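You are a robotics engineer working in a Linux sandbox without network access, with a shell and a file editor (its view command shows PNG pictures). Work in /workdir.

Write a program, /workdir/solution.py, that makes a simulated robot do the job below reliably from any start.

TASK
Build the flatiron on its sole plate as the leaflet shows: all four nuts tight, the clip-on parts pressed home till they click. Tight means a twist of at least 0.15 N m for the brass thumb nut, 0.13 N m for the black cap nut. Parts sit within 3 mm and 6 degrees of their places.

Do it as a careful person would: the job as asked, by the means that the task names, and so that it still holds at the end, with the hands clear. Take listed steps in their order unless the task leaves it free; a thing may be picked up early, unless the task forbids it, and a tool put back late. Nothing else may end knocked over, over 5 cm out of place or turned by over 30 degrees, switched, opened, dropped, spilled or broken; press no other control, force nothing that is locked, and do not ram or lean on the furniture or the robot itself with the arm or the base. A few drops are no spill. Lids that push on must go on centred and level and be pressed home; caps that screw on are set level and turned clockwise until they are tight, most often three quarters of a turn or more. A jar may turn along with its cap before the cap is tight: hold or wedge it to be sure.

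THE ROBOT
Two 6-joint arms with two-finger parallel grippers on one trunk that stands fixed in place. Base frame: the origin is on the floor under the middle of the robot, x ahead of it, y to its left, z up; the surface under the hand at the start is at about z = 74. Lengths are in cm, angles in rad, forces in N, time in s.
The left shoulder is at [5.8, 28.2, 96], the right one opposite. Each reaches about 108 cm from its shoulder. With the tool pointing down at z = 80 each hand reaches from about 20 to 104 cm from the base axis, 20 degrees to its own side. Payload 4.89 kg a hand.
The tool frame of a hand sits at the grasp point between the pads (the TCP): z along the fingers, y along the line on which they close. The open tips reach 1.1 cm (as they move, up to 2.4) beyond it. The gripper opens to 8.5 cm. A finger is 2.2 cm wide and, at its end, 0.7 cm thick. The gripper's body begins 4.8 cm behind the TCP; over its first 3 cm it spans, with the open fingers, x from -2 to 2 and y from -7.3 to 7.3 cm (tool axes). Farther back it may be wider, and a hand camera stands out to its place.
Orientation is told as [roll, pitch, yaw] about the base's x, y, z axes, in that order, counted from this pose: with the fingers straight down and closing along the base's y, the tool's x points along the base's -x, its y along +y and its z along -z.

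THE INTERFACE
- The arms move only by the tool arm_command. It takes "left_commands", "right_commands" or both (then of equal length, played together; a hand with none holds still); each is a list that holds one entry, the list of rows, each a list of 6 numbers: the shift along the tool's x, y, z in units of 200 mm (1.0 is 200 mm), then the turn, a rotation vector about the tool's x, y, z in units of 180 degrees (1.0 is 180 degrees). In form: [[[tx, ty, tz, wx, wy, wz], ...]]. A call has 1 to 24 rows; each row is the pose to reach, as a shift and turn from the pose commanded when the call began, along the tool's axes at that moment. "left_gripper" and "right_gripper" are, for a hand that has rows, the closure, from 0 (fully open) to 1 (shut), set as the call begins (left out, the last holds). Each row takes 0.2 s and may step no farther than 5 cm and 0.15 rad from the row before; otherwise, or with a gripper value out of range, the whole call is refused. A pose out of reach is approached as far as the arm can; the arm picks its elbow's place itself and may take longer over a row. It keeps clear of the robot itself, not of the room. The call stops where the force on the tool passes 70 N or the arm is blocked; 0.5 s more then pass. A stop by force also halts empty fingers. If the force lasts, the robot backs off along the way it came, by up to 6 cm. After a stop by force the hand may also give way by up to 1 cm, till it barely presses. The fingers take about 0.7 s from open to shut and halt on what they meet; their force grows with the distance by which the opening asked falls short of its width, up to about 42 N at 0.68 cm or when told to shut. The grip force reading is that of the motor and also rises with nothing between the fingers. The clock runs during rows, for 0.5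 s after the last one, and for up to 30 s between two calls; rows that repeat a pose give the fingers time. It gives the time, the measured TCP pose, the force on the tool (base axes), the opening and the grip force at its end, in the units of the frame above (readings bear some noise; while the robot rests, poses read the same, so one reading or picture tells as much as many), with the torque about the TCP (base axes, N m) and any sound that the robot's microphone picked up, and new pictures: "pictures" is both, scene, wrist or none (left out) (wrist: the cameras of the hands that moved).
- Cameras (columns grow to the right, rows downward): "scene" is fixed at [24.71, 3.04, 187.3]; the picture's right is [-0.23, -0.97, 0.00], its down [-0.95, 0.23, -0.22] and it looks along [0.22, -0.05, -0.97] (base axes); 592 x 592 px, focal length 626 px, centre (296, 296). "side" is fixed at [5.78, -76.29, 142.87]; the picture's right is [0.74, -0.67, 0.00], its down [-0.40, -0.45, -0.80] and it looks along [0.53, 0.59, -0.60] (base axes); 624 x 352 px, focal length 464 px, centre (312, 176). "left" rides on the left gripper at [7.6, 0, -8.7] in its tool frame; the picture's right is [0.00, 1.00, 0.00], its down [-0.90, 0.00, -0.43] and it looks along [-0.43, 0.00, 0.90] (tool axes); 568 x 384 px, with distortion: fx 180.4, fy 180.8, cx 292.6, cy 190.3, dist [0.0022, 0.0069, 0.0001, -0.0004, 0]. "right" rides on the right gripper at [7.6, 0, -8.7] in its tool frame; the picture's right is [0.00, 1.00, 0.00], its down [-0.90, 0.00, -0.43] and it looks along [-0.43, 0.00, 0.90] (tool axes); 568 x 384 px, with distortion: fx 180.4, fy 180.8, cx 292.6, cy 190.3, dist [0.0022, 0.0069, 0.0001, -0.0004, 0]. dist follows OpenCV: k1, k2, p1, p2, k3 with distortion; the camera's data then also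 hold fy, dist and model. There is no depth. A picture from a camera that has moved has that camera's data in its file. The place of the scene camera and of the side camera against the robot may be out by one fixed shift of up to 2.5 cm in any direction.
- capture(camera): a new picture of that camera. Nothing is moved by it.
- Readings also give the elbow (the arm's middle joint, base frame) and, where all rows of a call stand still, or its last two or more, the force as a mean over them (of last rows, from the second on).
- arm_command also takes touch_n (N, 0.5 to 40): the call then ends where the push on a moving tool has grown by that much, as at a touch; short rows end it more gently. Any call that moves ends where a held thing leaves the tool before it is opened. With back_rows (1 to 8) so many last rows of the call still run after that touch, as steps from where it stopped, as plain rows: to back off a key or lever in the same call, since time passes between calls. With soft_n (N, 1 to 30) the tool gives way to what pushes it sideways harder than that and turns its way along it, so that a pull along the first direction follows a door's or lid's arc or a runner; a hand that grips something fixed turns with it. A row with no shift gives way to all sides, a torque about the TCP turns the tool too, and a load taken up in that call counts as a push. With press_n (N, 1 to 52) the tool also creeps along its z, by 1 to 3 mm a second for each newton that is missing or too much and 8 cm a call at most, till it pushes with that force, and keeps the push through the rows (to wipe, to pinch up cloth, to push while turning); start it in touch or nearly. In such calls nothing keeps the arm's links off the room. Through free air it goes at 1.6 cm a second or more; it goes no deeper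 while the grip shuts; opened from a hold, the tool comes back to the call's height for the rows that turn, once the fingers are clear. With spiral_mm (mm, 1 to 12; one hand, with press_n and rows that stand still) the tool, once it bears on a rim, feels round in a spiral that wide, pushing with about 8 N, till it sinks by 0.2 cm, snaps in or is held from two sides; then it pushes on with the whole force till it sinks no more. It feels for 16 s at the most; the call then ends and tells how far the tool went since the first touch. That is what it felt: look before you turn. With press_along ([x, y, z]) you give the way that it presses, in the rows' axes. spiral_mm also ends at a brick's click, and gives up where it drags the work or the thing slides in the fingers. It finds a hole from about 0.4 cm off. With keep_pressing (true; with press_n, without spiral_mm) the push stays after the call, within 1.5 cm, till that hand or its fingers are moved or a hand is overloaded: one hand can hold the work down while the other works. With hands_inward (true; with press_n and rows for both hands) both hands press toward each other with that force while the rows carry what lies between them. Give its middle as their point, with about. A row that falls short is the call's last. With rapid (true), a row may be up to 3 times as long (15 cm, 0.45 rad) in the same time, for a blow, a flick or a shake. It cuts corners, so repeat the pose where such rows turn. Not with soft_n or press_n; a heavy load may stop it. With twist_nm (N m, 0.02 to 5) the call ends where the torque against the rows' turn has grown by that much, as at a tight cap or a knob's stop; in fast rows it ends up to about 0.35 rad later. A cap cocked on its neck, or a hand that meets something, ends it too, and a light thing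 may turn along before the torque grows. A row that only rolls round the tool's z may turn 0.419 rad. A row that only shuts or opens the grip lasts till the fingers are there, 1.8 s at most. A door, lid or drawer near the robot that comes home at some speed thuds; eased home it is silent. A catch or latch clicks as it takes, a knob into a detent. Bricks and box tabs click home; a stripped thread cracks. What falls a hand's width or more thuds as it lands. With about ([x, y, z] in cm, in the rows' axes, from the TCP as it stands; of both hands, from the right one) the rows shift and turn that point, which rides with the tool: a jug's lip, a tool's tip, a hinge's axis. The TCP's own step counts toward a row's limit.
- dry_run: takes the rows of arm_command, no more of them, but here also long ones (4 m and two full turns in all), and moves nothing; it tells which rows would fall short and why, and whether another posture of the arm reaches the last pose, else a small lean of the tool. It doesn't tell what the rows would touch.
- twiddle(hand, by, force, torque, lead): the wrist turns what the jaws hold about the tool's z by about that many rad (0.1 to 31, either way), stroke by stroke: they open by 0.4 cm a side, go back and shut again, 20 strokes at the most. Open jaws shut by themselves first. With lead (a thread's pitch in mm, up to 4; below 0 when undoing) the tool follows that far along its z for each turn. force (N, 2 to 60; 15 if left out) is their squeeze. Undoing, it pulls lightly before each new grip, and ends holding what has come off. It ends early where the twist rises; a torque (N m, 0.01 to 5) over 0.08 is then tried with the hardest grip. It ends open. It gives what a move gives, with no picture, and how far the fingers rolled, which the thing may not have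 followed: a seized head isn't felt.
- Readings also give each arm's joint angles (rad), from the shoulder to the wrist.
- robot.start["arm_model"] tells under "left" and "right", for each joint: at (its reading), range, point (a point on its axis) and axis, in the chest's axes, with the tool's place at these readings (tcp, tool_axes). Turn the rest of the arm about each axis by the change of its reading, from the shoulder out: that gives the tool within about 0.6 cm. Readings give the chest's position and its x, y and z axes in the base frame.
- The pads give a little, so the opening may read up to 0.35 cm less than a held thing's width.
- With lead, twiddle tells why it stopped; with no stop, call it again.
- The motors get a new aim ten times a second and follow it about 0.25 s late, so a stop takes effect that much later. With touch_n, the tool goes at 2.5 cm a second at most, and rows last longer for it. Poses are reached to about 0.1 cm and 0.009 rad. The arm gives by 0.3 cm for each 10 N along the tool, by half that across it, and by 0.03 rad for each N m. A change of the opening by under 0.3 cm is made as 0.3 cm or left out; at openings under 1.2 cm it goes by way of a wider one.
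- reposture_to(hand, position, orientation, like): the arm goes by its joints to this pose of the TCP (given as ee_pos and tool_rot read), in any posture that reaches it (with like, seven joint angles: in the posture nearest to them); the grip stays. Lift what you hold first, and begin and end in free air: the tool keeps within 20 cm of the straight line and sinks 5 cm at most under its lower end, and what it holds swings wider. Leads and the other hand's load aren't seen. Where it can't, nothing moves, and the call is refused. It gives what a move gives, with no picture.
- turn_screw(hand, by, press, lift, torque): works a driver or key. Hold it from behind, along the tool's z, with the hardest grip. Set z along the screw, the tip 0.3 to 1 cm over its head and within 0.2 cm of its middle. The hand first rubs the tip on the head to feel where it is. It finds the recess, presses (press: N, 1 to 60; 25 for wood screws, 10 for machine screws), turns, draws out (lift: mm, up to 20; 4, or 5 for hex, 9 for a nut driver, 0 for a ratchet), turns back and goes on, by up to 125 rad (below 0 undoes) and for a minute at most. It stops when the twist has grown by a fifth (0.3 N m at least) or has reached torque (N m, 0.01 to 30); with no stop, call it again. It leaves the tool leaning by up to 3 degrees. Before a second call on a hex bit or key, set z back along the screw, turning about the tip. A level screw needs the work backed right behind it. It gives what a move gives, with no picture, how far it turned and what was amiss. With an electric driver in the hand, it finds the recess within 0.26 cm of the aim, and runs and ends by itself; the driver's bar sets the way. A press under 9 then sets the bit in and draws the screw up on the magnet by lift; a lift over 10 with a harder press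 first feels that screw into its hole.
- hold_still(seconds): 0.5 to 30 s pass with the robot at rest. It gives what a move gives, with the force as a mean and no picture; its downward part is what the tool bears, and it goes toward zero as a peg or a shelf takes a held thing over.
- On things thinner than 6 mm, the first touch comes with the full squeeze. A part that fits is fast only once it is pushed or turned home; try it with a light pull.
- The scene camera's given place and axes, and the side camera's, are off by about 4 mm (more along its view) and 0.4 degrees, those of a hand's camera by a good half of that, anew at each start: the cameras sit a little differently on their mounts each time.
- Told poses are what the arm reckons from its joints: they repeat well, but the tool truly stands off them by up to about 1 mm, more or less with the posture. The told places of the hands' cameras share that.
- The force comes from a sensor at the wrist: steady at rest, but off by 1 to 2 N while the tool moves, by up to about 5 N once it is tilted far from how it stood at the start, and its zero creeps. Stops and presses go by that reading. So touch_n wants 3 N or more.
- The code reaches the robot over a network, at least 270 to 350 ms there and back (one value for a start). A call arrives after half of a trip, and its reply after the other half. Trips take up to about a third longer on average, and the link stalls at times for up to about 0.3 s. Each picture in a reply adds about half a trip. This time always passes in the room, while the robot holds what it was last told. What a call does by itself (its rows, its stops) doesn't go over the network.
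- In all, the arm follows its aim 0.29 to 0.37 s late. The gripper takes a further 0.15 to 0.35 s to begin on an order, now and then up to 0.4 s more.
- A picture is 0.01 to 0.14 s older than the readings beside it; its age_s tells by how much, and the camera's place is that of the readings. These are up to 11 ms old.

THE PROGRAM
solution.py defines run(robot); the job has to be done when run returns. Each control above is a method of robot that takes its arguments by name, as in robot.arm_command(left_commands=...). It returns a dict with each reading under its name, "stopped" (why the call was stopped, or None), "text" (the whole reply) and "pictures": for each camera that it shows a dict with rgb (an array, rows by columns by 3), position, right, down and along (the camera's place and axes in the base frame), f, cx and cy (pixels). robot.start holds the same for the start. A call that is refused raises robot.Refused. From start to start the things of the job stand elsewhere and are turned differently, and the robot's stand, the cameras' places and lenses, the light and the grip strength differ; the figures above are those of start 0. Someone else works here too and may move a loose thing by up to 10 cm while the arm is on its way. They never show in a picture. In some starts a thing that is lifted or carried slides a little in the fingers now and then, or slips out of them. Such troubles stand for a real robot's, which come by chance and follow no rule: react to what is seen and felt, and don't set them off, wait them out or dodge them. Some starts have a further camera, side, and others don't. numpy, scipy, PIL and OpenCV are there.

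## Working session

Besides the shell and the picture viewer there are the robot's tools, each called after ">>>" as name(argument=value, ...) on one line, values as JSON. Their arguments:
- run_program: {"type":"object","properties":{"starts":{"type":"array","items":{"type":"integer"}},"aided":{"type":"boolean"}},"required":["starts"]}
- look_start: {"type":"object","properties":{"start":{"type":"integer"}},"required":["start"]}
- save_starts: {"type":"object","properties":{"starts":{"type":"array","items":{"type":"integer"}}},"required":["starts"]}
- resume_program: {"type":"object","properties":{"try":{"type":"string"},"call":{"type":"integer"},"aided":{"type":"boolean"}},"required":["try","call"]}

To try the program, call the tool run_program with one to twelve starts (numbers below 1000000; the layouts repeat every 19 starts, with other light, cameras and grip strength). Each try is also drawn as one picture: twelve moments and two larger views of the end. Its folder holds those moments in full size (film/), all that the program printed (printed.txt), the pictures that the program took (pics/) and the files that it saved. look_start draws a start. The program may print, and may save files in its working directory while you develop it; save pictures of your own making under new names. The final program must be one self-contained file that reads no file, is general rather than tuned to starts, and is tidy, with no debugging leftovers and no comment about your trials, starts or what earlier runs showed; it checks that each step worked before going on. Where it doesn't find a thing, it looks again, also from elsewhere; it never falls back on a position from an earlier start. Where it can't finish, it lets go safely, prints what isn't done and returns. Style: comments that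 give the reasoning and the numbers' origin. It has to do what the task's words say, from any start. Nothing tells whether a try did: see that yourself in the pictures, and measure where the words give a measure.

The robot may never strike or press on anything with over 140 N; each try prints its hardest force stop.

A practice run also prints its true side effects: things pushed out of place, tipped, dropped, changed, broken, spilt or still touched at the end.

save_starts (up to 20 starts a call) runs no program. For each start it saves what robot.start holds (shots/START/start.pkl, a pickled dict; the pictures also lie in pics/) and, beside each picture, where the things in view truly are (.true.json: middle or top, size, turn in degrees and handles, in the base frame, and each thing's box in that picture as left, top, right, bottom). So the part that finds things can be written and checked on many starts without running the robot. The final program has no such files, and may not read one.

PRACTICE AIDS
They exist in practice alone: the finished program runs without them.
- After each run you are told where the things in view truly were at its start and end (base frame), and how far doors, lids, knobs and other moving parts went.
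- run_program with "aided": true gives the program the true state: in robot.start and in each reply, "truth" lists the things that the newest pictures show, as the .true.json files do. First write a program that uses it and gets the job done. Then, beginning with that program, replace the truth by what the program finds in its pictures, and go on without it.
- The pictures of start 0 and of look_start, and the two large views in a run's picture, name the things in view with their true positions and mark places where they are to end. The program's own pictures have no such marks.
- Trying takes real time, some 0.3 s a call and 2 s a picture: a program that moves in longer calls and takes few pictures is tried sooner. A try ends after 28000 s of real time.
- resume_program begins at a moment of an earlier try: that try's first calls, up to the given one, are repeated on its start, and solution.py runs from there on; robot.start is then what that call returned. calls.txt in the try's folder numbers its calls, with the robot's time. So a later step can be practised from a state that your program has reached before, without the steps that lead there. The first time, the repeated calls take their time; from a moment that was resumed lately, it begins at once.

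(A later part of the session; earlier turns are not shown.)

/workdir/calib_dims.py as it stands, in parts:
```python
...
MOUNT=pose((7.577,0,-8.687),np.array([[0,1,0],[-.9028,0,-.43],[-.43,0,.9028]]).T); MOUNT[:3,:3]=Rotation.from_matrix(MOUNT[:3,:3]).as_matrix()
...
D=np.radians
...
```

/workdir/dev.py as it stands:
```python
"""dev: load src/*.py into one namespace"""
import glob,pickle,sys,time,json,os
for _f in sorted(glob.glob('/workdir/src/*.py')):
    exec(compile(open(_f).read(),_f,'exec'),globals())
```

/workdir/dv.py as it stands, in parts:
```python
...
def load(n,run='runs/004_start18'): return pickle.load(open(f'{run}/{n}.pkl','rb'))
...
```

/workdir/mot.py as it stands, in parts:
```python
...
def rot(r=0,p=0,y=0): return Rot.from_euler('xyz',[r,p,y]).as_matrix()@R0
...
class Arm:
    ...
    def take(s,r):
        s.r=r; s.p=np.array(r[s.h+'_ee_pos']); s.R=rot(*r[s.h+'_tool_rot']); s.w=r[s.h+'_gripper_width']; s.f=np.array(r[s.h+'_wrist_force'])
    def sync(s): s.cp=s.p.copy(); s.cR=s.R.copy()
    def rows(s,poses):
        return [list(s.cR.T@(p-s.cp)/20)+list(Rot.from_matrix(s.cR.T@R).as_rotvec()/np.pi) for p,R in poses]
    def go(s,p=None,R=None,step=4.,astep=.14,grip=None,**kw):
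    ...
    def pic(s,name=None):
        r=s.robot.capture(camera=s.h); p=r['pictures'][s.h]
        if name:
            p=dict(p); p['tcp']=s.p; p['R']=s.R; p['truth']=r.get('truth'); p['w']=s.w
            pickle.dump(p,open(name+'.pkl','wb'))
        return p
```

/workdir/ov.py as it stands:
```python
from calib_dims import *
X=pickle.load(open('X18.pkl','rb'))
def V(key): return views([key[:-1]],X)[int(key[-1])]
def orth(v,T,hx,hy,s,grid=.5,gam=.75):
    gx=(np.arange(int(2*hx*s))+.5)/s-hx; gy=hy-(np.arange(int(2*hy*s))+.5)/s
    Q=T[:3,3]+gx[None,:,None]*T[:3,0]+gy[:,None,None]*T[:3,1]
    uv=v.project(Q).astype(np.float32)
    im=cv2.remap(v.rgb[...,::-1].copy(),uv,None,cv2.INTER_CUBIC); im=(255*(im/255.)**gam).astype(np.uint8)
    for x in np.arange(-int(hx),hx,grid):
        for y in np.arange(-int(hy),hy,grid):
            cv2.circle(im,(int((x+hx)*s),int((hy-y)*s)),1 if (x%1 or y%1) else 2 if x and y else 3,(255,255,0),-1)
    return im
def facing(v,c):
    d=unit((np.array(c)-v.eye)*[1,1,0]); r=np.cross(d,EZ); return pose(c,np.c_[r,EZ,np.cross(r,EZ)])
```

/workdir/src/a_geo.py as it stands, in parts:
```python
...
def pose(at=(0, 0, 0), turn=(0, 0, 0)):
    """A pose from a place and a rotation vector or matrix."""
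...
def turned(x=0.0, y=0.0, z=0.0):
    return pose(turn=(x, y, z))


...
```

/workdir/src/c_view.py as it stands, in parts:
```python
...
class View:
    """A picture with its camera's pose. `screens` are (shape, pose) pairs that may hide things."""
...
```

View /workdir/v/a.png

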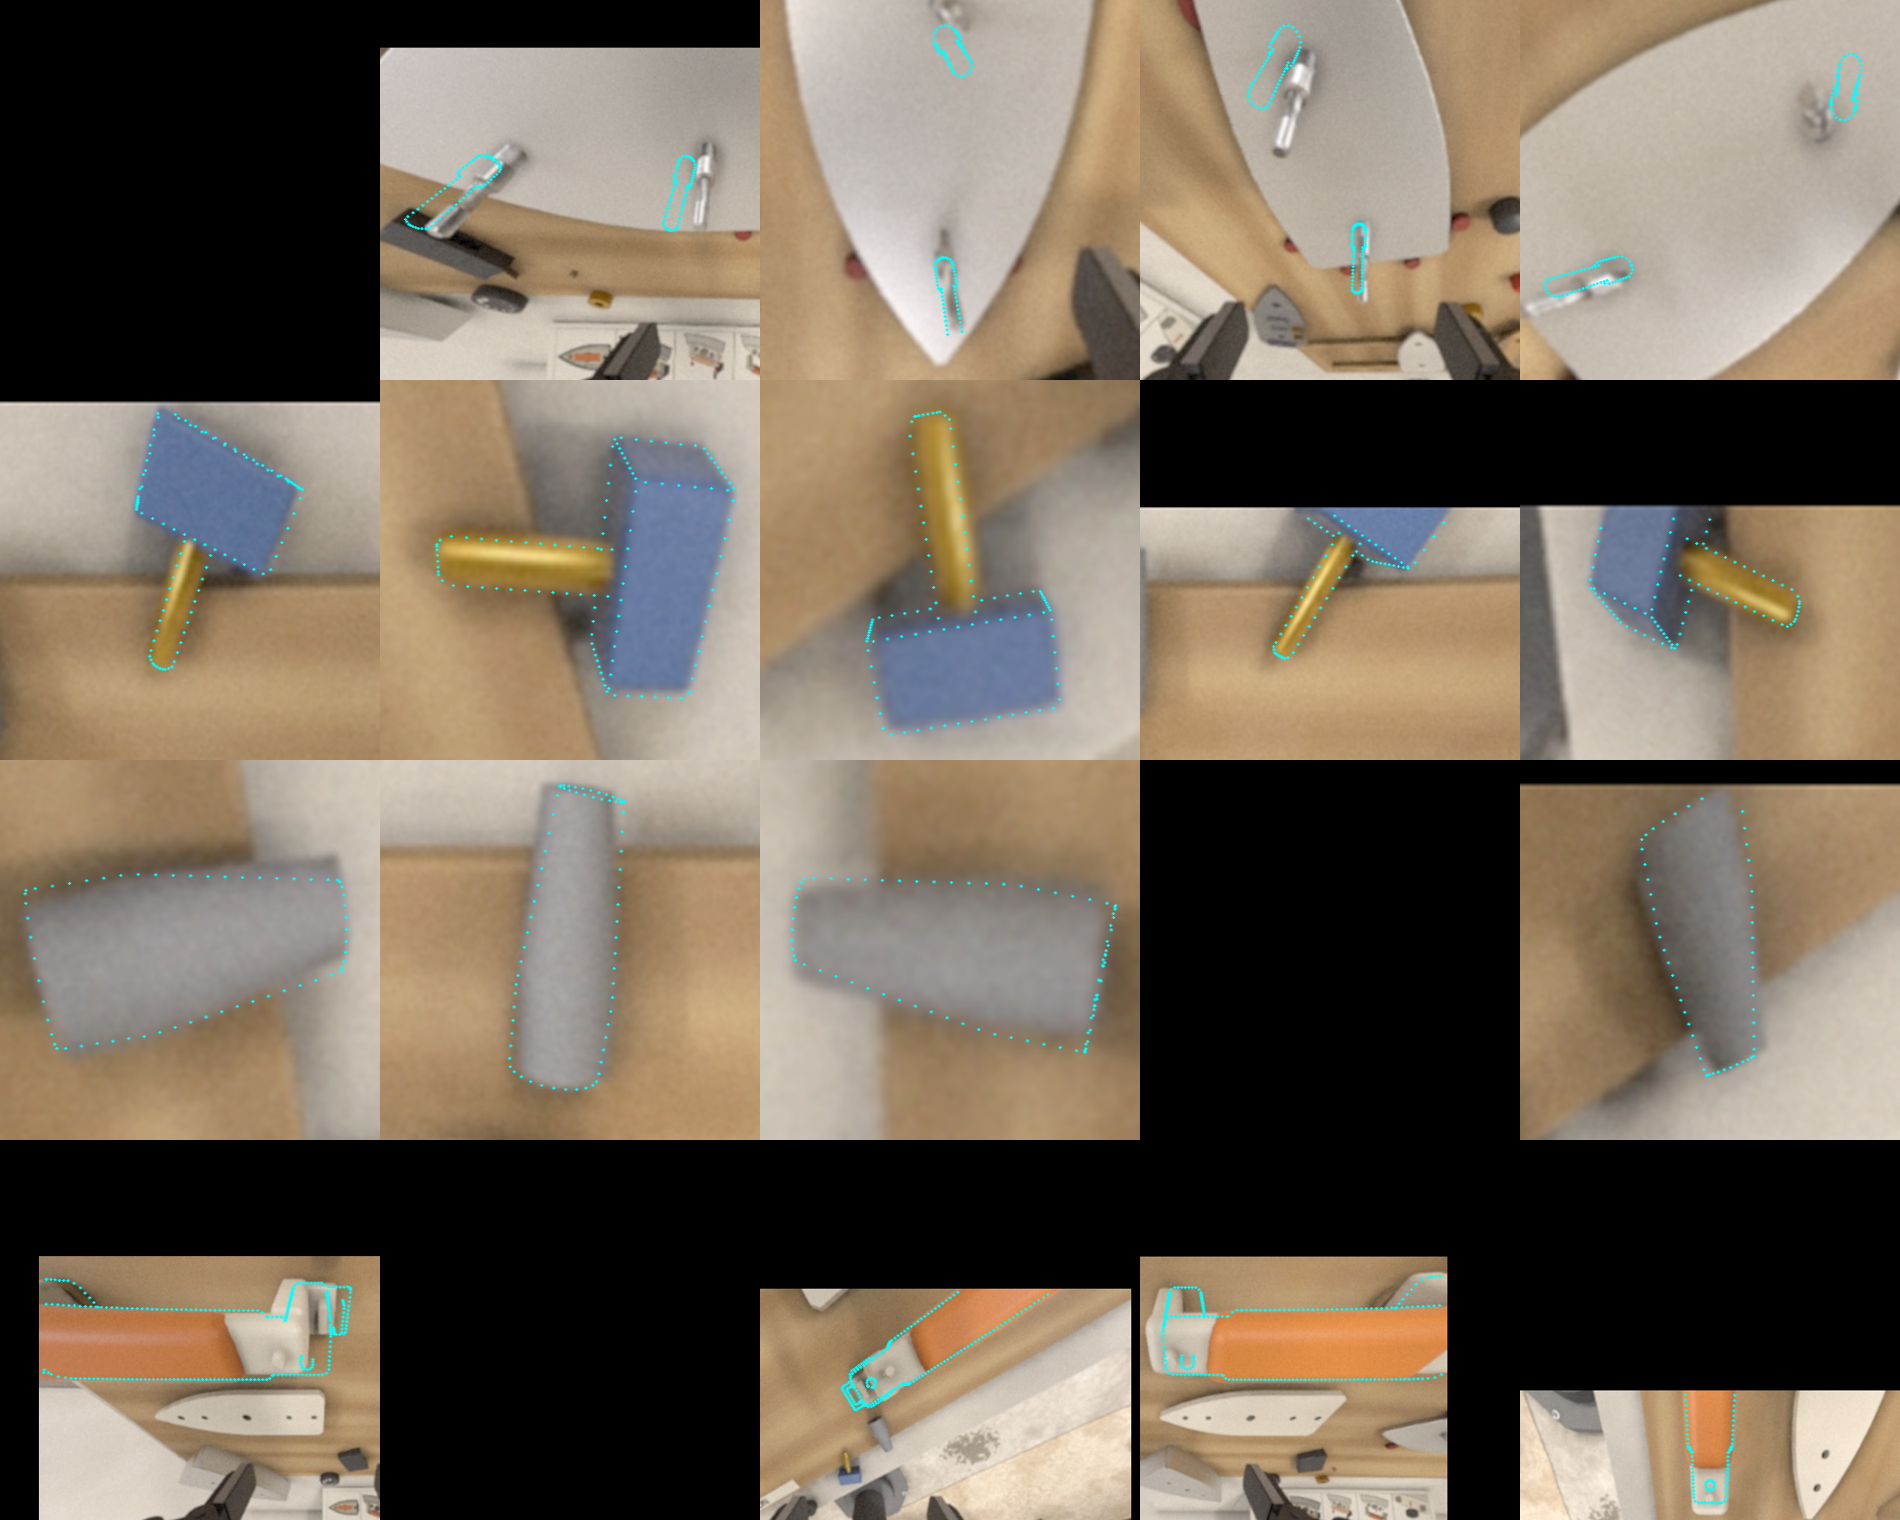

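```bash
cd /workdir; cat > solution.py <<'E'
import sys; sys.path.insert(0,'/workdir')
from mot import *
def both(robot,L,A,pl,pr,**kw):
    n=int(np.ceil(max(np.linalg.norm(pl-L.cp),np.linalg.norm(pr-A.cp))/10))+1
    s=(1-np.cos(np.arange(1,n+1)/n*np.pi))/2*.5+.5*np.arange(1,n+1)/n
    rl=L.rows([(L.cp+(pl-L.cp)*k,L.cR) for k in s]); rr=A.rows([(A.cp+(pr-A.cp)*k,A.cR) for k in s])
    r=robot.arm_command(left_commands=[rl+rl[-1:]],right_commands=[rr+rr[-1:]],rapid=True,**kw)
    L.cp=np.array(pl,float);A.cp=np.array(pr,float);L.take(r);A.take(r)
    if r['stopped']: print(r['stopped'])
    return r
def run(robot):
    t0=time.time()
    L=Arm(robot,'left'); A=Arm(robot,'right')
    f=[t['centre'] for t in robot.start['truth'] if t['name']=='thermal fuse'][0]
    out=[]
    r=both(robot,L,A,np.array([30,72,108.]),np.array([30,-72,108.]),pictures='scene'); out.append(r)
    for x,y in ((2,34),(22,34),(22,14),(2,14)):
        r=both(robot,L,A,np.array([f[0]+x+3,f[1]-2+y,94]),np.array([f[0]+x+3,f[1]-2-y,94]),pictures='wrist'); out.append(r)
    pickle.dump(out,open('survey.pkl','wb')); print(time.strftime('%X',time.gmtime(t0)),time.time()-t0)
E
```

```text
(no output)
```

>>> run_program(starts=[0,1,2,3], aided=true)

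```text
start 0: the program ran to its end; ended at 12 s after 5 calls; force stops 0; side effects: none; picture: runs/005_start0/film.png
truly, at the start (base frame, cm): heating element middle [45.0, 26.3, 76.0], turned -90.0 degrees; insulating plate middle [55.5, 26.3, 76.0], turned -90.0 degrees; pressure plate middle [65.7, 34.9, 76.0], turned 166.0 degrees; steel cover middle [69.3, -37.6, 76.6], turned 49.0 degrees; handle deck middle [53.8, -32.4, 76.1], turned -90.0 degrees; brass thumb nut middle [39.2, -7.3, 75.4], turned 138.0 degrees; brass thumb nut middle [44.9, 11.7, 75.4], turned 41.0 degrees; thermal fuse middle [45.5, -0.5, 76.1], turned -90.0 degrees; terminal block middle [50.1, -4.5, 75.4], turned 25.0 degrees; thermostat middle [40.9, 15.8, 75.8], turned -178.0 degrees; black cap nut middle [71.4, 20.1, 75.7], turned -3.0 degrees; black cap nut middle [63.1, 8.4, 75.7], turned -90.0 degrees; heat dial middle [68.1, 13.0, 75.5], turned 52.0 degrees; iron handle middle [43.8, -38.5, 76.3], turned 145.0 degrees; heel rest middle [73.5, -19.1, 75.5], turned 0.0 degrees; cord guard middle [71.0, -1.6, 75.6], turned 85.0 degrees
truly, at the end (base frame, cm): heating element middle [45.0, 26.3, 76.0], turned -90.0 degrees; insulating plate middle [55.5, 26.3, 76.0], turned -90.0 degrees; pressure plate middle [65.7, 34.9, 76.0], turned 166.0 degrees; steel cover middle [69.3, -37.6, 76.6], turned 49.0 degrees; handle deck middle [53.8, -32.4, 76.1], turned -90.0 degrees; brass thumb nut middle [39.2, -7.3, 75.4], turned 138.0 degrees; brass thumb nut middle [44.9, 11.7, 75.4], turned 41.0 degrees; thermal fuse middle [45.5, -0.5, 76.1], turned -90.0 degrees; terminal block middle [50.1, -4.5, 75.4], turned 25.0 degrees; thermostat middle [40.9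, 15.8, 75.8], turned -178.0 degrees; black cap nut middle [71.4, 20.1, 75.7], turned -3.0 degrees; black cap nut middle [63.1, 8.4, 75.7], turned -90.0 degrees; heat dial middle [68.1, 13.0, 75.5], turned 52.0 degrees; iron handle middle [43.8, -38.5, 76.3], turned 145.0 degrees; heel rest middle [73.5, -19.1, 75.5], turned 0.0 degrees; cord guard middle [71.0, -1.6, 75.6], turned 85.0 degrees
13:55:05 19.04366683959961

start 1: the program ran to its end; ended at 14 s after 5 calls; force stops 0; side effects: none; picture: runs/005_start1/film.png
truly, at the start (base frame, cm): heating element middle [45.0, 26.3, 76.0], turned -90.0 degrees; insulating plate middle [55.5, 26.3, 76.0], turned -90.0 degrees; pressure plate middle [57.3, 15.3, 75.5], turned 54.0 degrees; steel cover middle [69.8, -27.4, 76.6], turned 92.0 degrees; handle deck middle [53.8, -32.4, 76.1], turned -90.0 degrees; brass thumb nut middle [48.3, -0.3, 75.4], turned 177.0 degrees; brass thumb nut middle [41.5, -4.0, 75.4], turned -115.0 degrees; thermal fuse middle [45.5, -0.5, 76.1], turned -90.0 degrees; terminal block middle [41.0, 10.9, 75.4], turned 161.0 degrees; thermostat middle [46.8, -16.3, 75.8], turned 177.0 degrees; black cap nut middle [70.0, 18.2, 75.7], turned 108.0 degrees; black cap nut middle [65.4, -10.4, 75.7], turned 93.0 degrees; heat dial middle [47.6, -7.0, 75.5], turned -16.0 degrees; iron handle middle [38.4, -34.4, 76.3], turned 87.0 degrees; heel rest middle [71.5, -11.1, 75.6], turned 169.0 degrees; cord guard middle [53.1, -16.8, 75.6], turned -77.0 degrees
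truly, at the end (base frame, cm): heating element middle [45.0, 26.3, 76.0], turned -90.0 degrees; insulating plate middle [55.5, 26.3, 76.0], turned -90.0 degrees; pressure plate middle [57.3, 15.3, 75.5], turned 54.0 degrees; steel cover middle [69.8, -27.4, 76.6], turned 92.0 degrees; handle deck middle [53.8, -32.4, 76.1], turned -90.0 degrees; brass thumb nut middle [48.3, -0.3, 75.4], turned 177.0 degrees; brass thumb nut middle [41.5, -4.0, 75.4], turned -115.0 degrees; thermal fuse middle [45.5, -0.5, 76.1], turned -90.0 degrees; terminal block middle [41.0, 10.9, 75.4], turned 161.0 degrees; thermostat middle [46.8, -16.3, 75.8], turned 177.0 degrees; black cap nut middle [70.0, 18.2, 75.7], turned 108.0 degrees; black cap nut middle [65.4, -10.4, 75.7], turned 93.0 degrees; heat dial middle [47.6, -7.0, 75.5], turned -16.0 degrees; iron handle middle [38.4, -34.4, 76.3], turned 87.0 degrees; heel rest middle [71.5, -11.1, 75.6], turned 169.0 degrees; cord guard middle [53.1, -16.8, 75.6], turned -77.0 degrees
13:55:06 20.171935319900513

start 2: the program ran to its end; ended at 12 s after 5 calls; force stops 0; side effects: none; picture: runs/005_start2/film.png
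truly, at the start (base frame, cm): heating element middle [40.0, 16.3, 76.0], turned -90.0 degrees; insulating plate middle [50.5, 16.3, 76.0], turned -90.0 degrees; pressure plate middle [37.2, 7.0, 75.9], turned -54.0 degrees; steel cover middle [60.8, -42.9, 76.6], turned -90.0 degrees; handle deck middle [48.8, -42.4, 76.1], turned -90.0 degrees; brass thumb nut middle [32.6, -24.1, 75.0], turned 97.0 degrees; brass thumb nut middle [57.4, 7.3, 75.4], turned 31.0 degrees; thermal fuse middle [40.5, -10.5, 76.1], turned -90.0 degrees; terminal block middle [50.9, -26.9, 75.4], turned 169.0 degrees; thermostat middle [60.9, -14.4, 75.8], turned -158.0 degrees; black cap nut middle [37.5, -4.4, 75.7], turned 40.0 degrees; black cap nut middle [60.6, -1.8, 75.7], turned -179.0 degrees; heat dial middle [58.1, 16.9, 75.5], turned -113.0 degrees; iron handle middle [39.5, -36.1, 76.3], turned 98.0 degrees; heel rest middle [63.4, -30.1, 75.6], turned -93.0 degrees; cord guard middle [31.9, -39.9, 74.7], turned 42.0 degrees
truly, at the end (base frame, cm): heating element middle [40.0, 16.3, 76.0], turned -90.0 degrees; insulating plate middle [50.5, 16.3, 76.0], turned -90.0 degrees; pressure plate middle [37.2, 7.0, 75.9], turned -54.0 degrees; steel cover middle [60.8, -42.9, 76.6], turned -90.0 degrees; handle deck middle [48.8, -42.4, 76.1], turned -90.0 degrees; brass thumb nut middle [32.6, -24.1, 75.0], turned 97.0 degrees; brass thumb nut middle [57.4, 7.3, 75.4], turned 31.0 degrees; thermal fuse middle [40.5, -10.5, 76.1], turned -90.0 degrees; terminal block middle [50.9, -26.9, 75.4], turned 169.0 degrees; thermostat middle [60.9, -14.4, 75.8], turned -158.0 degrees; black cap nut middle [37.5, -4.4, 75.7], turned 40.0 degrees; black cap nut middle [60.6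, -1.8, 75.7], turned -179.0 degrees; heat dial middle [58.1, 16.9, 75.5], turned -113.0 degrees; iron handle middle [39.5, -36.1, 76.3], turned 98.0 degrees; heel rest middle [63.4, -30.1, 75.6], turned -93.0 degrees; cord guard middle [31.9, -39.9, 74.7], turned 42.0 degrees
13:55:05 18.829998254776

start 3: the program ran to its end; ended at 13 s after 5 calls; force stops 0; side effects: none; picture: runs/005_start3/film.png
truly, at the start (base frame, cm): heating element middle [60.0, 16.3, 76.0], turned -90.0 degrees; insulating plate middle [70.5, 16.3, 76.0], turned -90.0 degrees; pressure plate middle [83.1, 21.5, 76.4], turned -143.0 degrees; steel cover middle [85.3, -42.8, 76.6], turned -70.0 degrees; handle deck middle [68.8, -42.4, 76.1], turned -90.0 degrees; brass thumb nut middle [54.8, -13.8, 75.4], turned 24.0 degrees; brass thumb nut middle [56.6, -5.6, 75.4], turned 178.0 degrees; thermal fuse middle [60.5, -10.5, 76.1], turned -90.0 degrees; terminal block middle [62.4, -47.8, 75.4], turned 23.0 degrees; thermostat middle [67.6, 4.6, 75.8], turned -64.0 degrees; black cap nut middle [75.8, 3.1, 75.7], turned 128.0 degrees; black cap nut middle [68.0, -28.8, 75.7], turned -178.0 degrees; heat dial middle [88.4, -4.2, 75.4], turned 156.0 degrees; iron handle middle [54.1, -43.6, 76.3], turned -83.0 degrees; heel rest middle [72.5, -0.1, 75.6], turned 92.0 degrees; cord guard middle [62.6, -21.4, 75.6], turned -179.0 degrees
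truly, at the end (base frame, cm): heating element middle [60.0, 16.3, 76.0], turned -90.0 degrees; insulating plate middle [70.5, 16.3, 76.0], turned -90.0 degrees; pressure plate middle [83.1, 21.5, 76.4], turned -143.0 degrees; steel cover middle [85.3, -42.8, 76.6], turned -70.0 degrees; handle deck middle [68.8, -42.4, 76.1], turned -90.0 degrees; brass thumb nut middle [54.8, -13.8, 75.4], turned 24.0 degrees; brass thumb nut middle [56.6, -5.6, 75.4], turned 178.0 degrees; thermal fuse middle [60.5, -10.5, 76.1], turned -90.0 degrees; terminal block middle [62.4, -47.8, 75.4], turned 23.0 degrees; thermostat middle [67.6, 4.6, 75.8], turned -64.0 degrees; black cap nut middle [75.8, 3.1, 75.7], turned 128.0 degrees; black cap nut middle [68.0, -28.8, 75.7], turned -178.0 degrees; heat dial middle [88.4, -4.2, 75.4], turned 156.0 degrees; iron handle middle [54.1, -43.6, 76.3], turned -83.0 degrees; heel rest middle [72.5, -0.1, 75.6], turned 92.0 degrees; cord guard middle [62.6, -21.4, 75.6], turned -179.0 degrees
13:55:05 20.752955436706543
```

```bash
cd /workdir
python3 - <<'E'
import pickle,cv2,numpy as np
o=pickle.load(open('runs/005_start2/survey.pkl','rb'))
a=np.vstack([np.hstack([cv2.rotate(r['pictures'][h]['rgb'][:290,:,::-1].copy(),cv2.ROTATE_180) for h in hs]) for r,hs in ((o[2],['left','right']),(o[3],['left','right']),(o[4],['left','right']))])
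s=cv2.resize(o[0]['pictures']['scene']['rgb'][...,::-1],(870,870))
cv2.imwrite('v/a.png',np.hstack([a,s]))
for r in o: print(r['t'],r['right_ee_pos'],r['right_tool_rot'])
E
```

```text
2.6 [30.0, -71.98, 107.97] [-0.002, 0.0, 0.007]
5.2 [45.45, -46.45, 93.96] [-0.001, 0.0, 0.006]
7.4 [65.49, -46.49, 93.98] [-0.001, -0.002, 0.006]
9.6 [65.45, -26.44, 93.97] [-0.001, -0.002, 0.006]
11.6 [45.5, -26.5, 93.98] [0.0, -0.003, 0.005]
```

View /workdir/v/a.png

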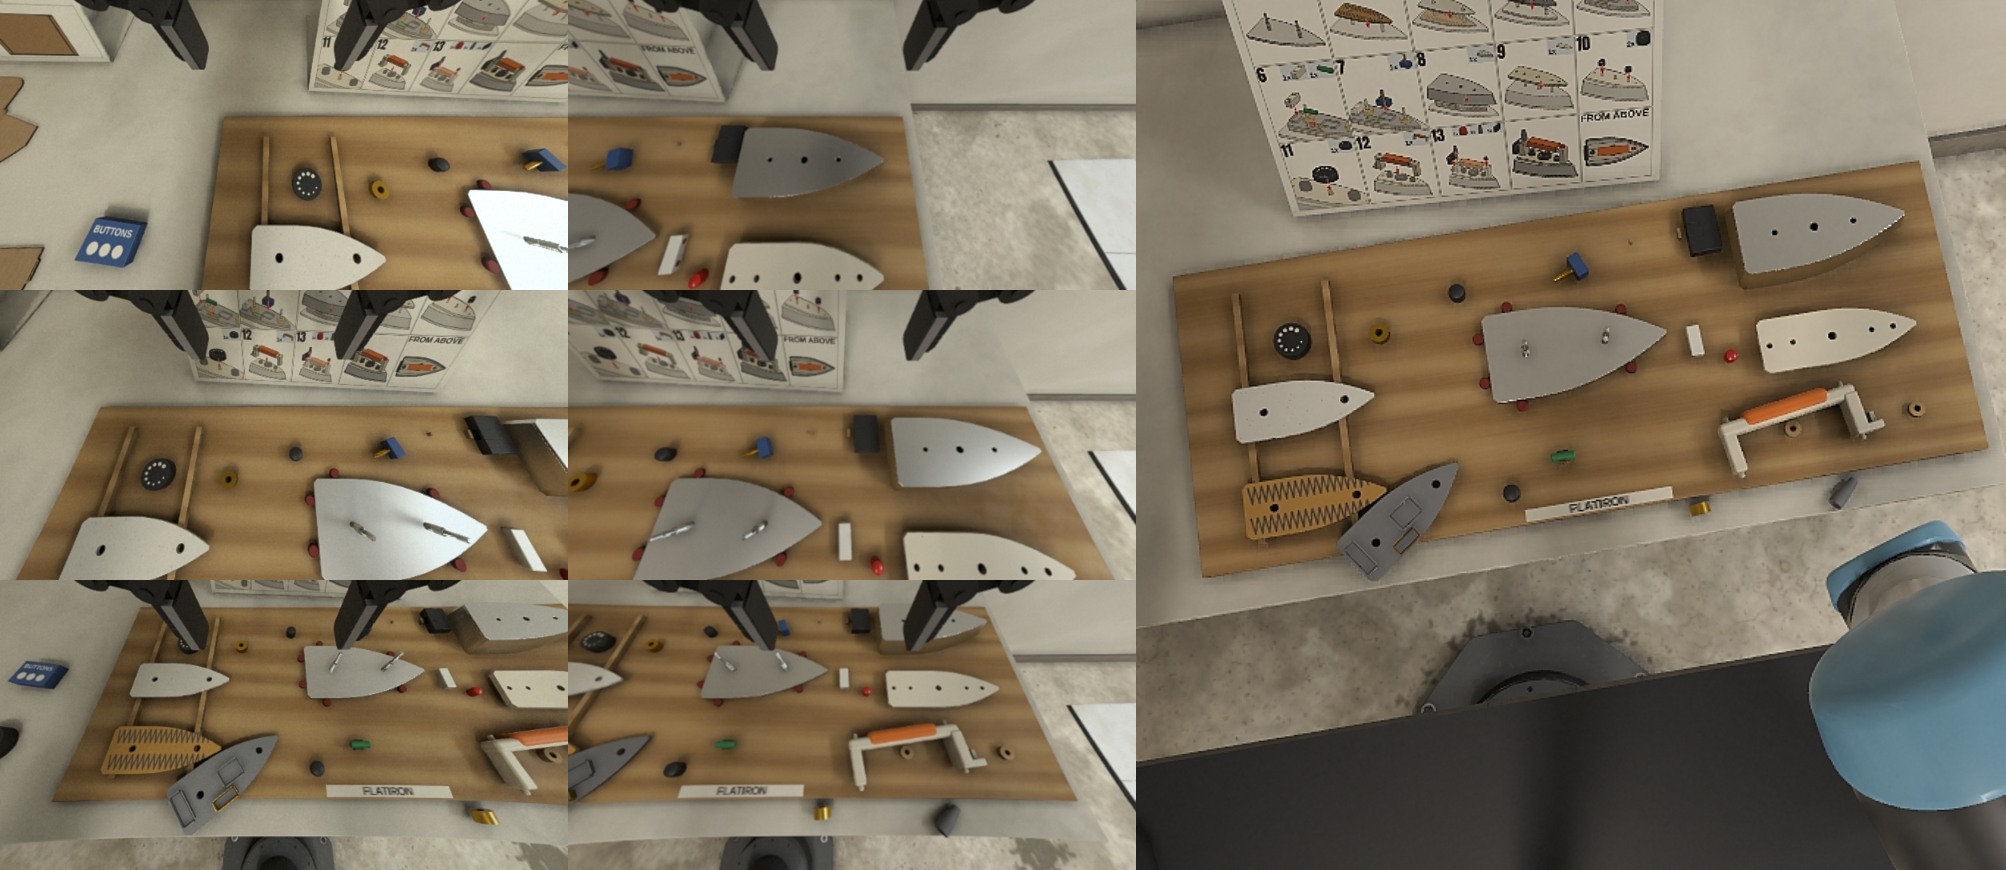

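```bash
cd /workdir; cat > solution.py <<'E'
import sys; sys.path.insert(0,'/workdir')
from mot import *
np.set_printoptions(precision=3,suppress=True)
def run(robot):
    L=Arm(robot,'left'); A=Arm(robot,'right')
    def st(tag,a=A): r=a.r; print(tag,r['t'],a.p,r[a.h+'_tool_rot'],'cmd',a.cp,a.w,r[a.h+'_grip_force'],a.f,r['stopped'])
    L.go([45,40,105])
    A.go([41,-18,85]); st('mv')
    for i in range(2): A.go(); st('still')
    for d in (.03,.03,.03,-.03,-.03,-.03): A.go(A.cp+[d,0,0]); st('tiny')
    for g in (0,.3,.6,.8,1.):
        A.go([41,-18,78.5],grip=g); A.go(); A.pic(f'g{int(g*10)}')
        r=A.go([41,-18,75],step=.25,touch_n=4); st(f'touch {g}')
        if g==0: print({k:v for k,v in r.items() if 'left' not in k and k not in('text','truth')})
        A.go(); st('  rest')
        A.go(A.cp+[0,0,1]); st('  up1')
        A.sync()
    # other hand looks at this one
    A.go([50,-15,95],grip=0.5)
    L.go([50,8,95]); L.go([50,3,95],rot(0,-1.1,-1.57)); L.pic('side1')
    A.go(None,rot(0,0,1.57)); L.pic('side2')
    A.go(None,None,grip=1);A.go();A.go(); L.pic('side3')
    L.go([45,40,105],rot())
    A.go([50,-30,92],rot(),grip=0)
    k=0
    for x,y in ((0,-8),(0,0),(0,8),(-8,8),(-8,-8),(4,0)):
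        A.go([39.5+7.6+x,-36.1+y,82]); A.go(); A.pic(f'hl{k}'); k+=1
    for y in (-7,7):
        R=rot(0,-.5,0); A.go(np.array([39.5-7,-36.1+y,84])-R@[7.6,0,-8.7]+[0,0,1],R); A.go(); A.pic(f'hl{k}'); k+=1
    A.go(A.cp+[0,0,5])
    for y in (-7,7):
        R=rot(0,0,2.9); A.go([39.5-2,-36.1+y,85],R);A.go(A.cp-[0,0,3]); A.go(); A.pic(f'hl{k}'); k+=1
E
```

```text
(no output)
```

>>> run_program(starts=[2], aided=true)

```text
start 2: the program ran to its end; ended at 120 s after 86 calls; force stops 0; side effects: none; picture: runs/006_start2/film.png
truly, at the start (base frame, cm): heating element middle [40.0, 16.3, 76.0], turned -90.0 degrees; insulating plate middle [50.5, 16.3, 76.0], turned -90.0 degrees; pressure plate middle [37.2, 7.0, 75.9], turned -54.0 degrees; steel cover middle [60.8, -42.9, 76.6], turned -90.0 degrees; handle deck middle [48.8, -42.4, 76.1], turned -90.0 degrees; brass thumb nut middle [32.6, -24.1, 75.0], turned 97.0 degrees; brass thumb nut middle [57.4, 7.3, 75.4], turned 31.0 degrees; thermal fuse middle [40.5, -10.5, 76.1], turned -90.0 degrees; terminal block middle [50.9, -26.9, 75.4], turned 169.0 degrees; thermostat middle [60.9, -14.4, 75.8], turned -158.0 degrees; black cap nut middle [37.5, -4.4, 75.7], turned 40.0 degrees; black cap nut middle [60.6, -1.8, 75.7], turned -179.0 degrees; heat dial middle [58.1, 16.9, 75.5], turned -113.0 degrees; iron handle middle [39.5, -36.1, 76.3], turned 98.0 degrees; heel rest middle [63.4, -30.1, 75.6], turned -93.0 degrees; cord guard middle [31.9, -39.9, 74.7], turned 42.0 degrees
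truly, at the end (base frame, cm): heating element middle [40.0, 16.3, 76.0], turned -90.0 degrees; insulating plate middle [50.5, 16.3, 76.0], turned -90.0 degrees; pressure plate middle [37.2, 7.0, 75.9], turned -54.0 degrees; steel cover middle [60.8, -42.9, 76.6], turned -90.0 degrees; handle deck middle [48.8, -42.4, 76.1], turned -90.0 degrees; brass thumb nut middle [32.6, -24.1, 75.0], turned 97.0 degrees; brass thumb nut middle [57.4, 7.3, 75.4], turned 31.0 degrees; thermal fuse middle [40.5, -10.5, 76.1], turned -90.0 degrees; terminal block middle [50.9, -26.9, 75.4], turned 169.0 degrees; thermostat middle [60.9, -14.4, 75.8], turned -158.0 degrees; black cap nut middle [37.5, -4.4, 75.7], turned 40.0 degrees; black cap nut middle [60.6, -1.8, 75.7], turned -179.0 degrees; heat dial middle [58.1, 16.9, 75.5], turned -113.0 degrees; iron handle middle [39.5, -36.1, 76.3], turned 98.0 degrees; heel rest middle [63.4, -30.1, 75.6], turned -93.0 degrees; cord guard middle [31.9, -39.9, 74.7], turned 42.0 degrees
.01, 0.02, 95.98], 'chest axes': [[1.0, 0.0, 0.0], [0.0, 1.0, 0.0], [0.0, 0.0, 1.0]], 'stopped in row 12 (right hand)': "the force on the tool changed by as much as was asked; the commanded pose now lies on the row's line, as far along as the tool got", 'pictures': {}}
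  rest 21.2 [ 40.98 -17.99  75.95] [0.0, -0.002, 0.005] cmd [ 40.98 -17.99  75.95] 8.51 0.2 [ 0.3 -0.6  0.4] None
  up1 22.4 [ 40.96 -17.99  76.93] [0.0, -0.002, 0.005] cmd [ 40.98 -17.99  76.95] 8.51 0.2 [ 0.2 -0.2 -0.2] None
touch 0.3 28.3 [ 40.98 -17.99  76.76] [0.0, -0.002, 0.005] cmd [ 40.98 -17.99  76.76] 5.93 0.0 [ 0.  -0.2  0.6] stopped in row 9 (right hand): the force on the tool changed by as much as was asked; the commanded pose now lies on the row's line, as far along as the tool got
  rest 29.5 [ 40.99 -17.99  76.76] [0.0, -0.002, 0.005] cmd [ 40.98 -17.99  76.76] 5.93 0.0 [ 0.2 -0.4  0. ] None
  up1 30.6 [ 40.96 -17.97  77.76] [0.0, -0.002, 0.005] cmd [ 40.98 -17.99  77.76] 5.93 0.0 [ 0.1 -0.2 -0.3] None
touch 0.6 36.3 [ 41.02 -17.98  77.2 ] [0.0, -0.002, 0.005] cmd [ 41.02 -17.98  77.2 ] 3.4 0.1 [ 0.1 -0.4  0.6] stopped in row 8 (right hand): the force on the tool changed by as much as was asked; the commanded pose now lies on the row's line, as far along as the tool got
  rest 37.5 [ 41.02 -17.98  77.2 ] [0.0, -0.002, 0.005] cmd [ 41.02 -17.98  77.2 ] 3.44 0.0 [ 0.1 -0.1  0.4] None
  up1 38.6 [ 41.04 -18.02  78.19] [0.0, -0.002, 0.005] cmd [ 41.02 -17.98  78.2 ] 3.44 0.1 [-0.2 -0.1  0.5] None
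touch 0.8 44.2 [ 41.01 -17.98  77.3 ] [0.0, -0.002, 0.005] cmd [ 41.01 -17.98  77.3 ] 1.73 0.1 [ 0.2 -0.4  0.6] stopped in row 7 (right hand): the force on the tool changed by as much as was asked; the commanded pose now lies on the row's line, as far along as the tool got
  rest 45.3 [ 41.01 -17.98  77.29] [0.0, -0.002, 0.005] cmd [ 41.01 -17.98  77.3 ] 1.73 0.1 [ 0.  -0.4  0.3] None
  up1 46.5 [ 40.98 -18.01  78.27] [0.0, -0.002, 0.005] cmd [ 41.01 -17.98  78.3 ] 1.73 0.0 [ 0.1 -0.4 -0.3] None
touch 1.0 52.4 [ 40.96 -18.01  77.25] [0.0, -0.002, 0.005] cmd [ 40.96 -18.01  77.25] 0.0 36.7 [ 0.1 -0.3  0. ] stopped in row 8 (right hand): the force on the tool changed by as much as was asked; the commanded pose now lies on the row's line, as far along as the tool got
  rest 53.5 [ 40.96 -18.01  77.25] [0.0, -0.002, 0.005] cmd [ 40.96 -18.01  77.25] 0.0 36.2 [ 0.1 -0.4  0.3] None
  up1 54.7 [ 41.04 -18.    78.24] [0.0, -0.002, 0.005] cmd [ 40.96 -18.01  78.25] 0.0 36.4 [-0.3  0.   0. ] None
```

```bash
cd /workdir; cat runs/006_start2/printed.txt; python3 - <<'E'
import pickle,cv2,numpy as np
def g(n): 
    im=pickle.load(open(f'runs/006_start2/{n}.pkl','rb'))['rgb'][...,::-1]; return (255*(im/255.)**.65).astype(np.uint8)
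cv2.imwrite('v/a.png',np.vstack([np.hstack([g('side1')[::-1,::-1],g('side2')[::-1,::-1],g('side3')[::-1,::-1]]),np.hstack([g('g3'),g('g6'),g('g10')]),np.hstack([g('hl1'),g('hl6'),g('hl9')])]))
E
```

```text
mv 5.0 [ 40.97 -17.96  85.03] [-0.002, -0.002, 0.005] cmd [ 41. -18.  85.] 8.51 0.0 [ 0.3 -0.5  0. ] None
still 6.2 [ 40.99 -17.99  85.05] [0.0, -0.002, 0.005] cmd [ 41. -18.  85.] 8.51 0.1 [ 0.  -0.4  0. ] None
still 7.3 [ 40.98 -17.99  85.05] [0.0, -0.002, 0.005] cmd [ 41. -18.  85.] 8.51 0.1 [ 0.1 -0.5 -0.2] None
tiny 8.4 [ 40.98 -17.98  85.05] [0.0, -0.002, 0.005] cmd [ 41.03 -18.    85.  ] 8.51 0.2 [ 0.  -0.7  0. ] None
tiny 9.5 [ 40.98 -17.99  85.05] [0.0, -0.002, 0.005] cmd [ 41.06 -18.    85.  ] 8.51 0.0 [-0.1 -0.3  0.1] None
tiny 10.6 [ 41.09 -18.02  85.05] [0.0, -0.002, 0.005] cmd [ 41.09 -18.    85.  ] 8.51 0.1 [-0.2 -0.1  0. ] None
tiny 11.7 [ 41.08 -18.02  85.05] [0.0, -0.002, 0.005] cmd [ 41.06 -18.    85.  ] 8.51 0.1 [ 0.  -0.4  0.2] None
tiny 12.8 [ 40.99 -17.99  85.05] [0.0, -0.002, 0.005] cmd [ 41.03 -18.    85.  ] 8.51 0.2 [0.  0.3 0.3] None
tiny 13.9 [ 40.99 -18.    85.05] [0.0, -0.002, 0.005] cmd [ 41. -18.  85.] 8.51 0.0 [ 0.2 -0.2  0.3] None
touch 0 20.1 [ 40.98 -17.99  75.95] [0.0, -0.002, 0.005] cmd [ 40.98 -17.99  75.95] 8.51 0.1 [0.2 0.1 0.9] stopped in row 12 (right hand): the force on the tool changed by as much as was asked; the commanded pose now lies on the row's line, as far along as the tool got
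{'stopped': "stopped in row 12 (right hand): the force on the tool changed by as much as was asked; the commanded pose now lies on the row's line, as far along as the tool got", 't': 20.1, 'right_ee_pos': [40.98, -17.99, 75.95], 'right_tool_rot': [0.0, -0.002, 0.005], 'right_wrist_force': [0.2, 0.1, 0.9], 'right_torque': [0.01, 0.01, 0.0], 'right_gripper_width': 8.51, 'right_grip_force': 0.1, 'right_joint angles': [0.281, 0.346, 0.0, 2.381, 2.726, 1.573, 0.276], 'right_elbow': [19.6, -37.31, 136.0], "right joints allow a turn about the tool's z of": [2.793, -3.316], 'chest position': [0.01, 0.02, 95.98], 'chest axes': [[1.0, 0.0, 0.0], [0.0, 1.0, 0.0], [0.0, 0.0, 1.0]], 'stopped in row 12 (right hand)': "the force on the tool changed by as much as was asked; the commanded pose now lies on the row's line, as far along as the tool got", 'pictures': {}}
  rest 21.2 [ 40.98 -17.99  75.95] [0.0, -0.002, 0.005] cmd [ 40.98 -17.99  75.95] 8.51 0.2 [ 0.3 -0.6  0.4] None
  up1 22.4 [ 40.96 -17.99  76.93] [0.0, -0.002, 0.005] cmd [ 40.98 -17.99  76.95] 8.51 0.2 [ 0.2 -0.2 -0.2] None
touch 0.3 28.3 [ 40.98 -17.99  76.76] [0.0, -0.002, 0.005] cmd [ 40.98 -17.99  76.76] 5.93 0.0 [ 0.  -0.2  0.6] stopped in row 9 (right hand): the force on the tool changed by as much as was asked; the commanded pose now lies on the row's line, as far along as the tool got
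  rest 29.5 [ 40.99 -17.99  76.76] [0.0, -0.002, 0.005] cmd [ 40.98 -17.99  76.76] 5.93 0.0 [ 0.2 -0.4  0. ] None
  up1 30.6 [ 40.96 -17.97  77.76] [0.0, -0.002, 0.005] cmd [ 40.98 -17.99  77.76] 5.93 0.0 [ 0.1 -0.2 -0.3] None
touch 0.6 36.3 [ 41.02 -17.98  77.2 ] [0.0, -0.002, 0.005] cmd [ 41.02 -17.98  77.2 ] 3.4 0.1 [ 0.1 -0.4  0.6] stopped in row 8 (right hand): the force on the tool changed by as much as was asked; the commanded pose now lies on the row's line, as far along as the tool got
  rest 37.5 [ 41.02 -17.98  77.2 ] [0.0, -0.002, 0.005] cmd [ 41.02 -17.98  77.2 ] 3.44 0.0 [ 0.1 -0.1  0.4] None
  up1 38.6 [ 41.04 -18.02  78.19] [0.0, -0.002, 0.005] cmd [ 41.02 -17.98  78.2 ] 3.44 0.1 [-0.2 -0.1  0.5] None
touch 0.8 44.2 [ 41.01 -17.98  77.3 ] [0.0, -0.002, 0.005] cmd [ 41.01 -17.98  77.3 ] 1.73 0.1 [ 0.2 -0.4  0.6] stopped in row 7 (right hand): the force on the tool changed by as much as was asked; the commanded pose now lies on the row's line, as far along as the tool got
  rest 45.3 [ 41.01 -17.98  77.29] [0.0, -0.002, 0.005] cmd [ 41.01 -17.98  77.3 ] 1.73 0.1 [ 0.  -0.4  0.3] None
  up1 46.5 [ 40.98 -18.01  78.27] [0.0, -0.002, 0.005] cmd [ 41.01 -17.98  78.3 ] 1.73 0.0 [ 0.1 -0.4 -0.3] None
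touch 1.0 52.4 [ 40.96 -18.01  77.25] [0.0, -0.002, 0.005] cmd [ 40.96 -18.01  77.25] 0.0 36.7 [ 0.1 -0.3  0. ] stopped in row 8 (right hand): the force on the tool changed by as much as was asked; the commanded pose now lies on the row's line, as far along as the tool got
  rest 53.5 [ 40.96 -18.01  77.25] [0.0, -0.002, 0.005] cmd [ 40.96 -18.01  77.25] 0.0 36.2 [ 0.1 -0.4  0.3] None
  up1 54.7 [ 41.04 -18.    78.24] [0.0, -0.002, 0.005] cmd [ 40.96 -18.01  78.25] 0.0 36.4 [-0.3  0.   0. ] None
```

View /workdir/v/a.png

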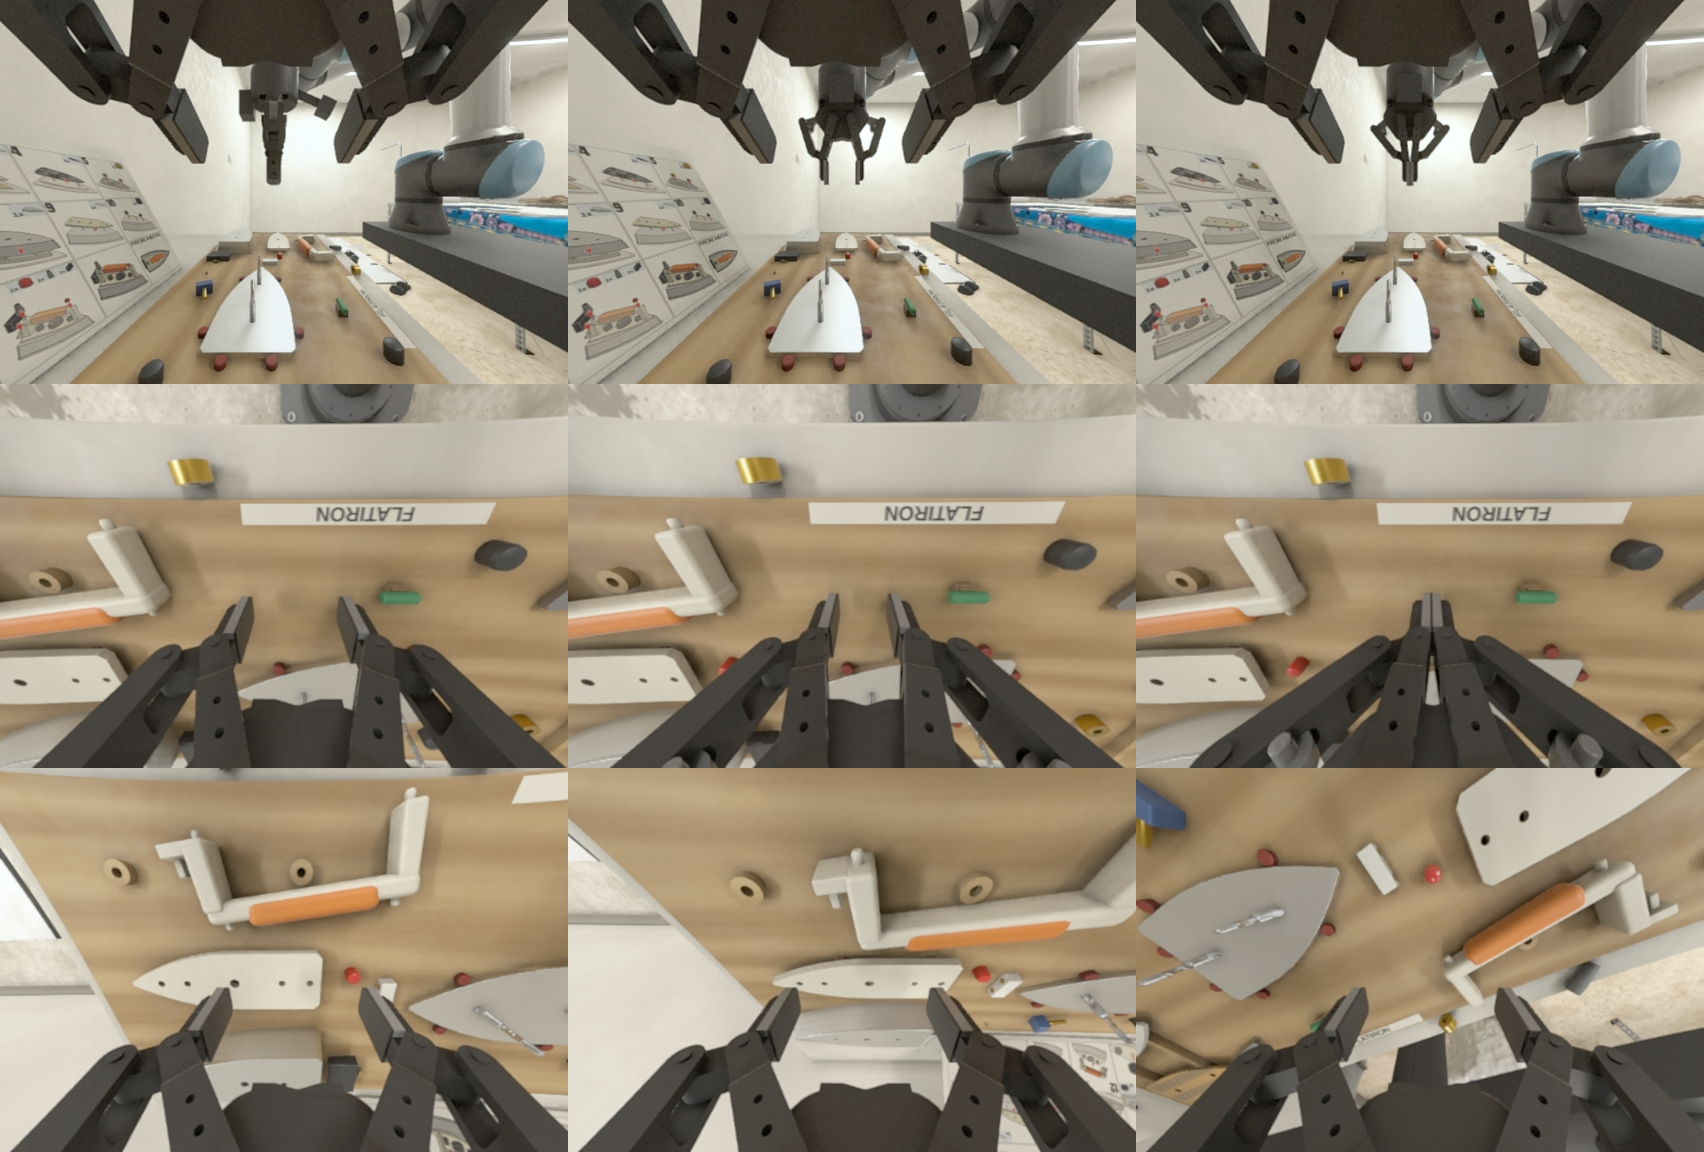

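```bash
cd /workdir
python3 - <<'E'
from ov import *
def vw(n,run='runs/006_start2'):
    p=dv.load(n,run); return View(p,pose(p['tcp'],p['R'])@MOUNT)
a=orth(vw('side1'),pose((50,-15,103),np.c_[-EX,EZ,EY]),13,12,30,1,.5)
b=orth(vw('side2'),pose((50,-15,103),np.c_[-EX,EZ,EY]),9,12,30,1,.5)
c=orth(vw('side3'),pose((50,-15,103),np.c_[-EX,EZ,EY]),9,12,30,1,.5)
H=pose((39.5,-36.1,76.3),(0,0,D(98)))@turned(x=-PI/2)
H=pose((39.5,-36.1,77.4),np.c_[[np.cos(D(98)),np.sin(D(98)),0],[np.sin(D(98)),-np.cos(D(98)),0],-EZ])
d=orth(vw('hl1'),H,9.3,4.5,50); H[2,3]=76.3; e=orth(vw('hl1'),H,9.3,4.5,50)
cv2.imwrite('v/a.png',np.vstack([np.hstack([a,b,c]),np.hstack([d,e])]))
E
```

```text
(no output)
```

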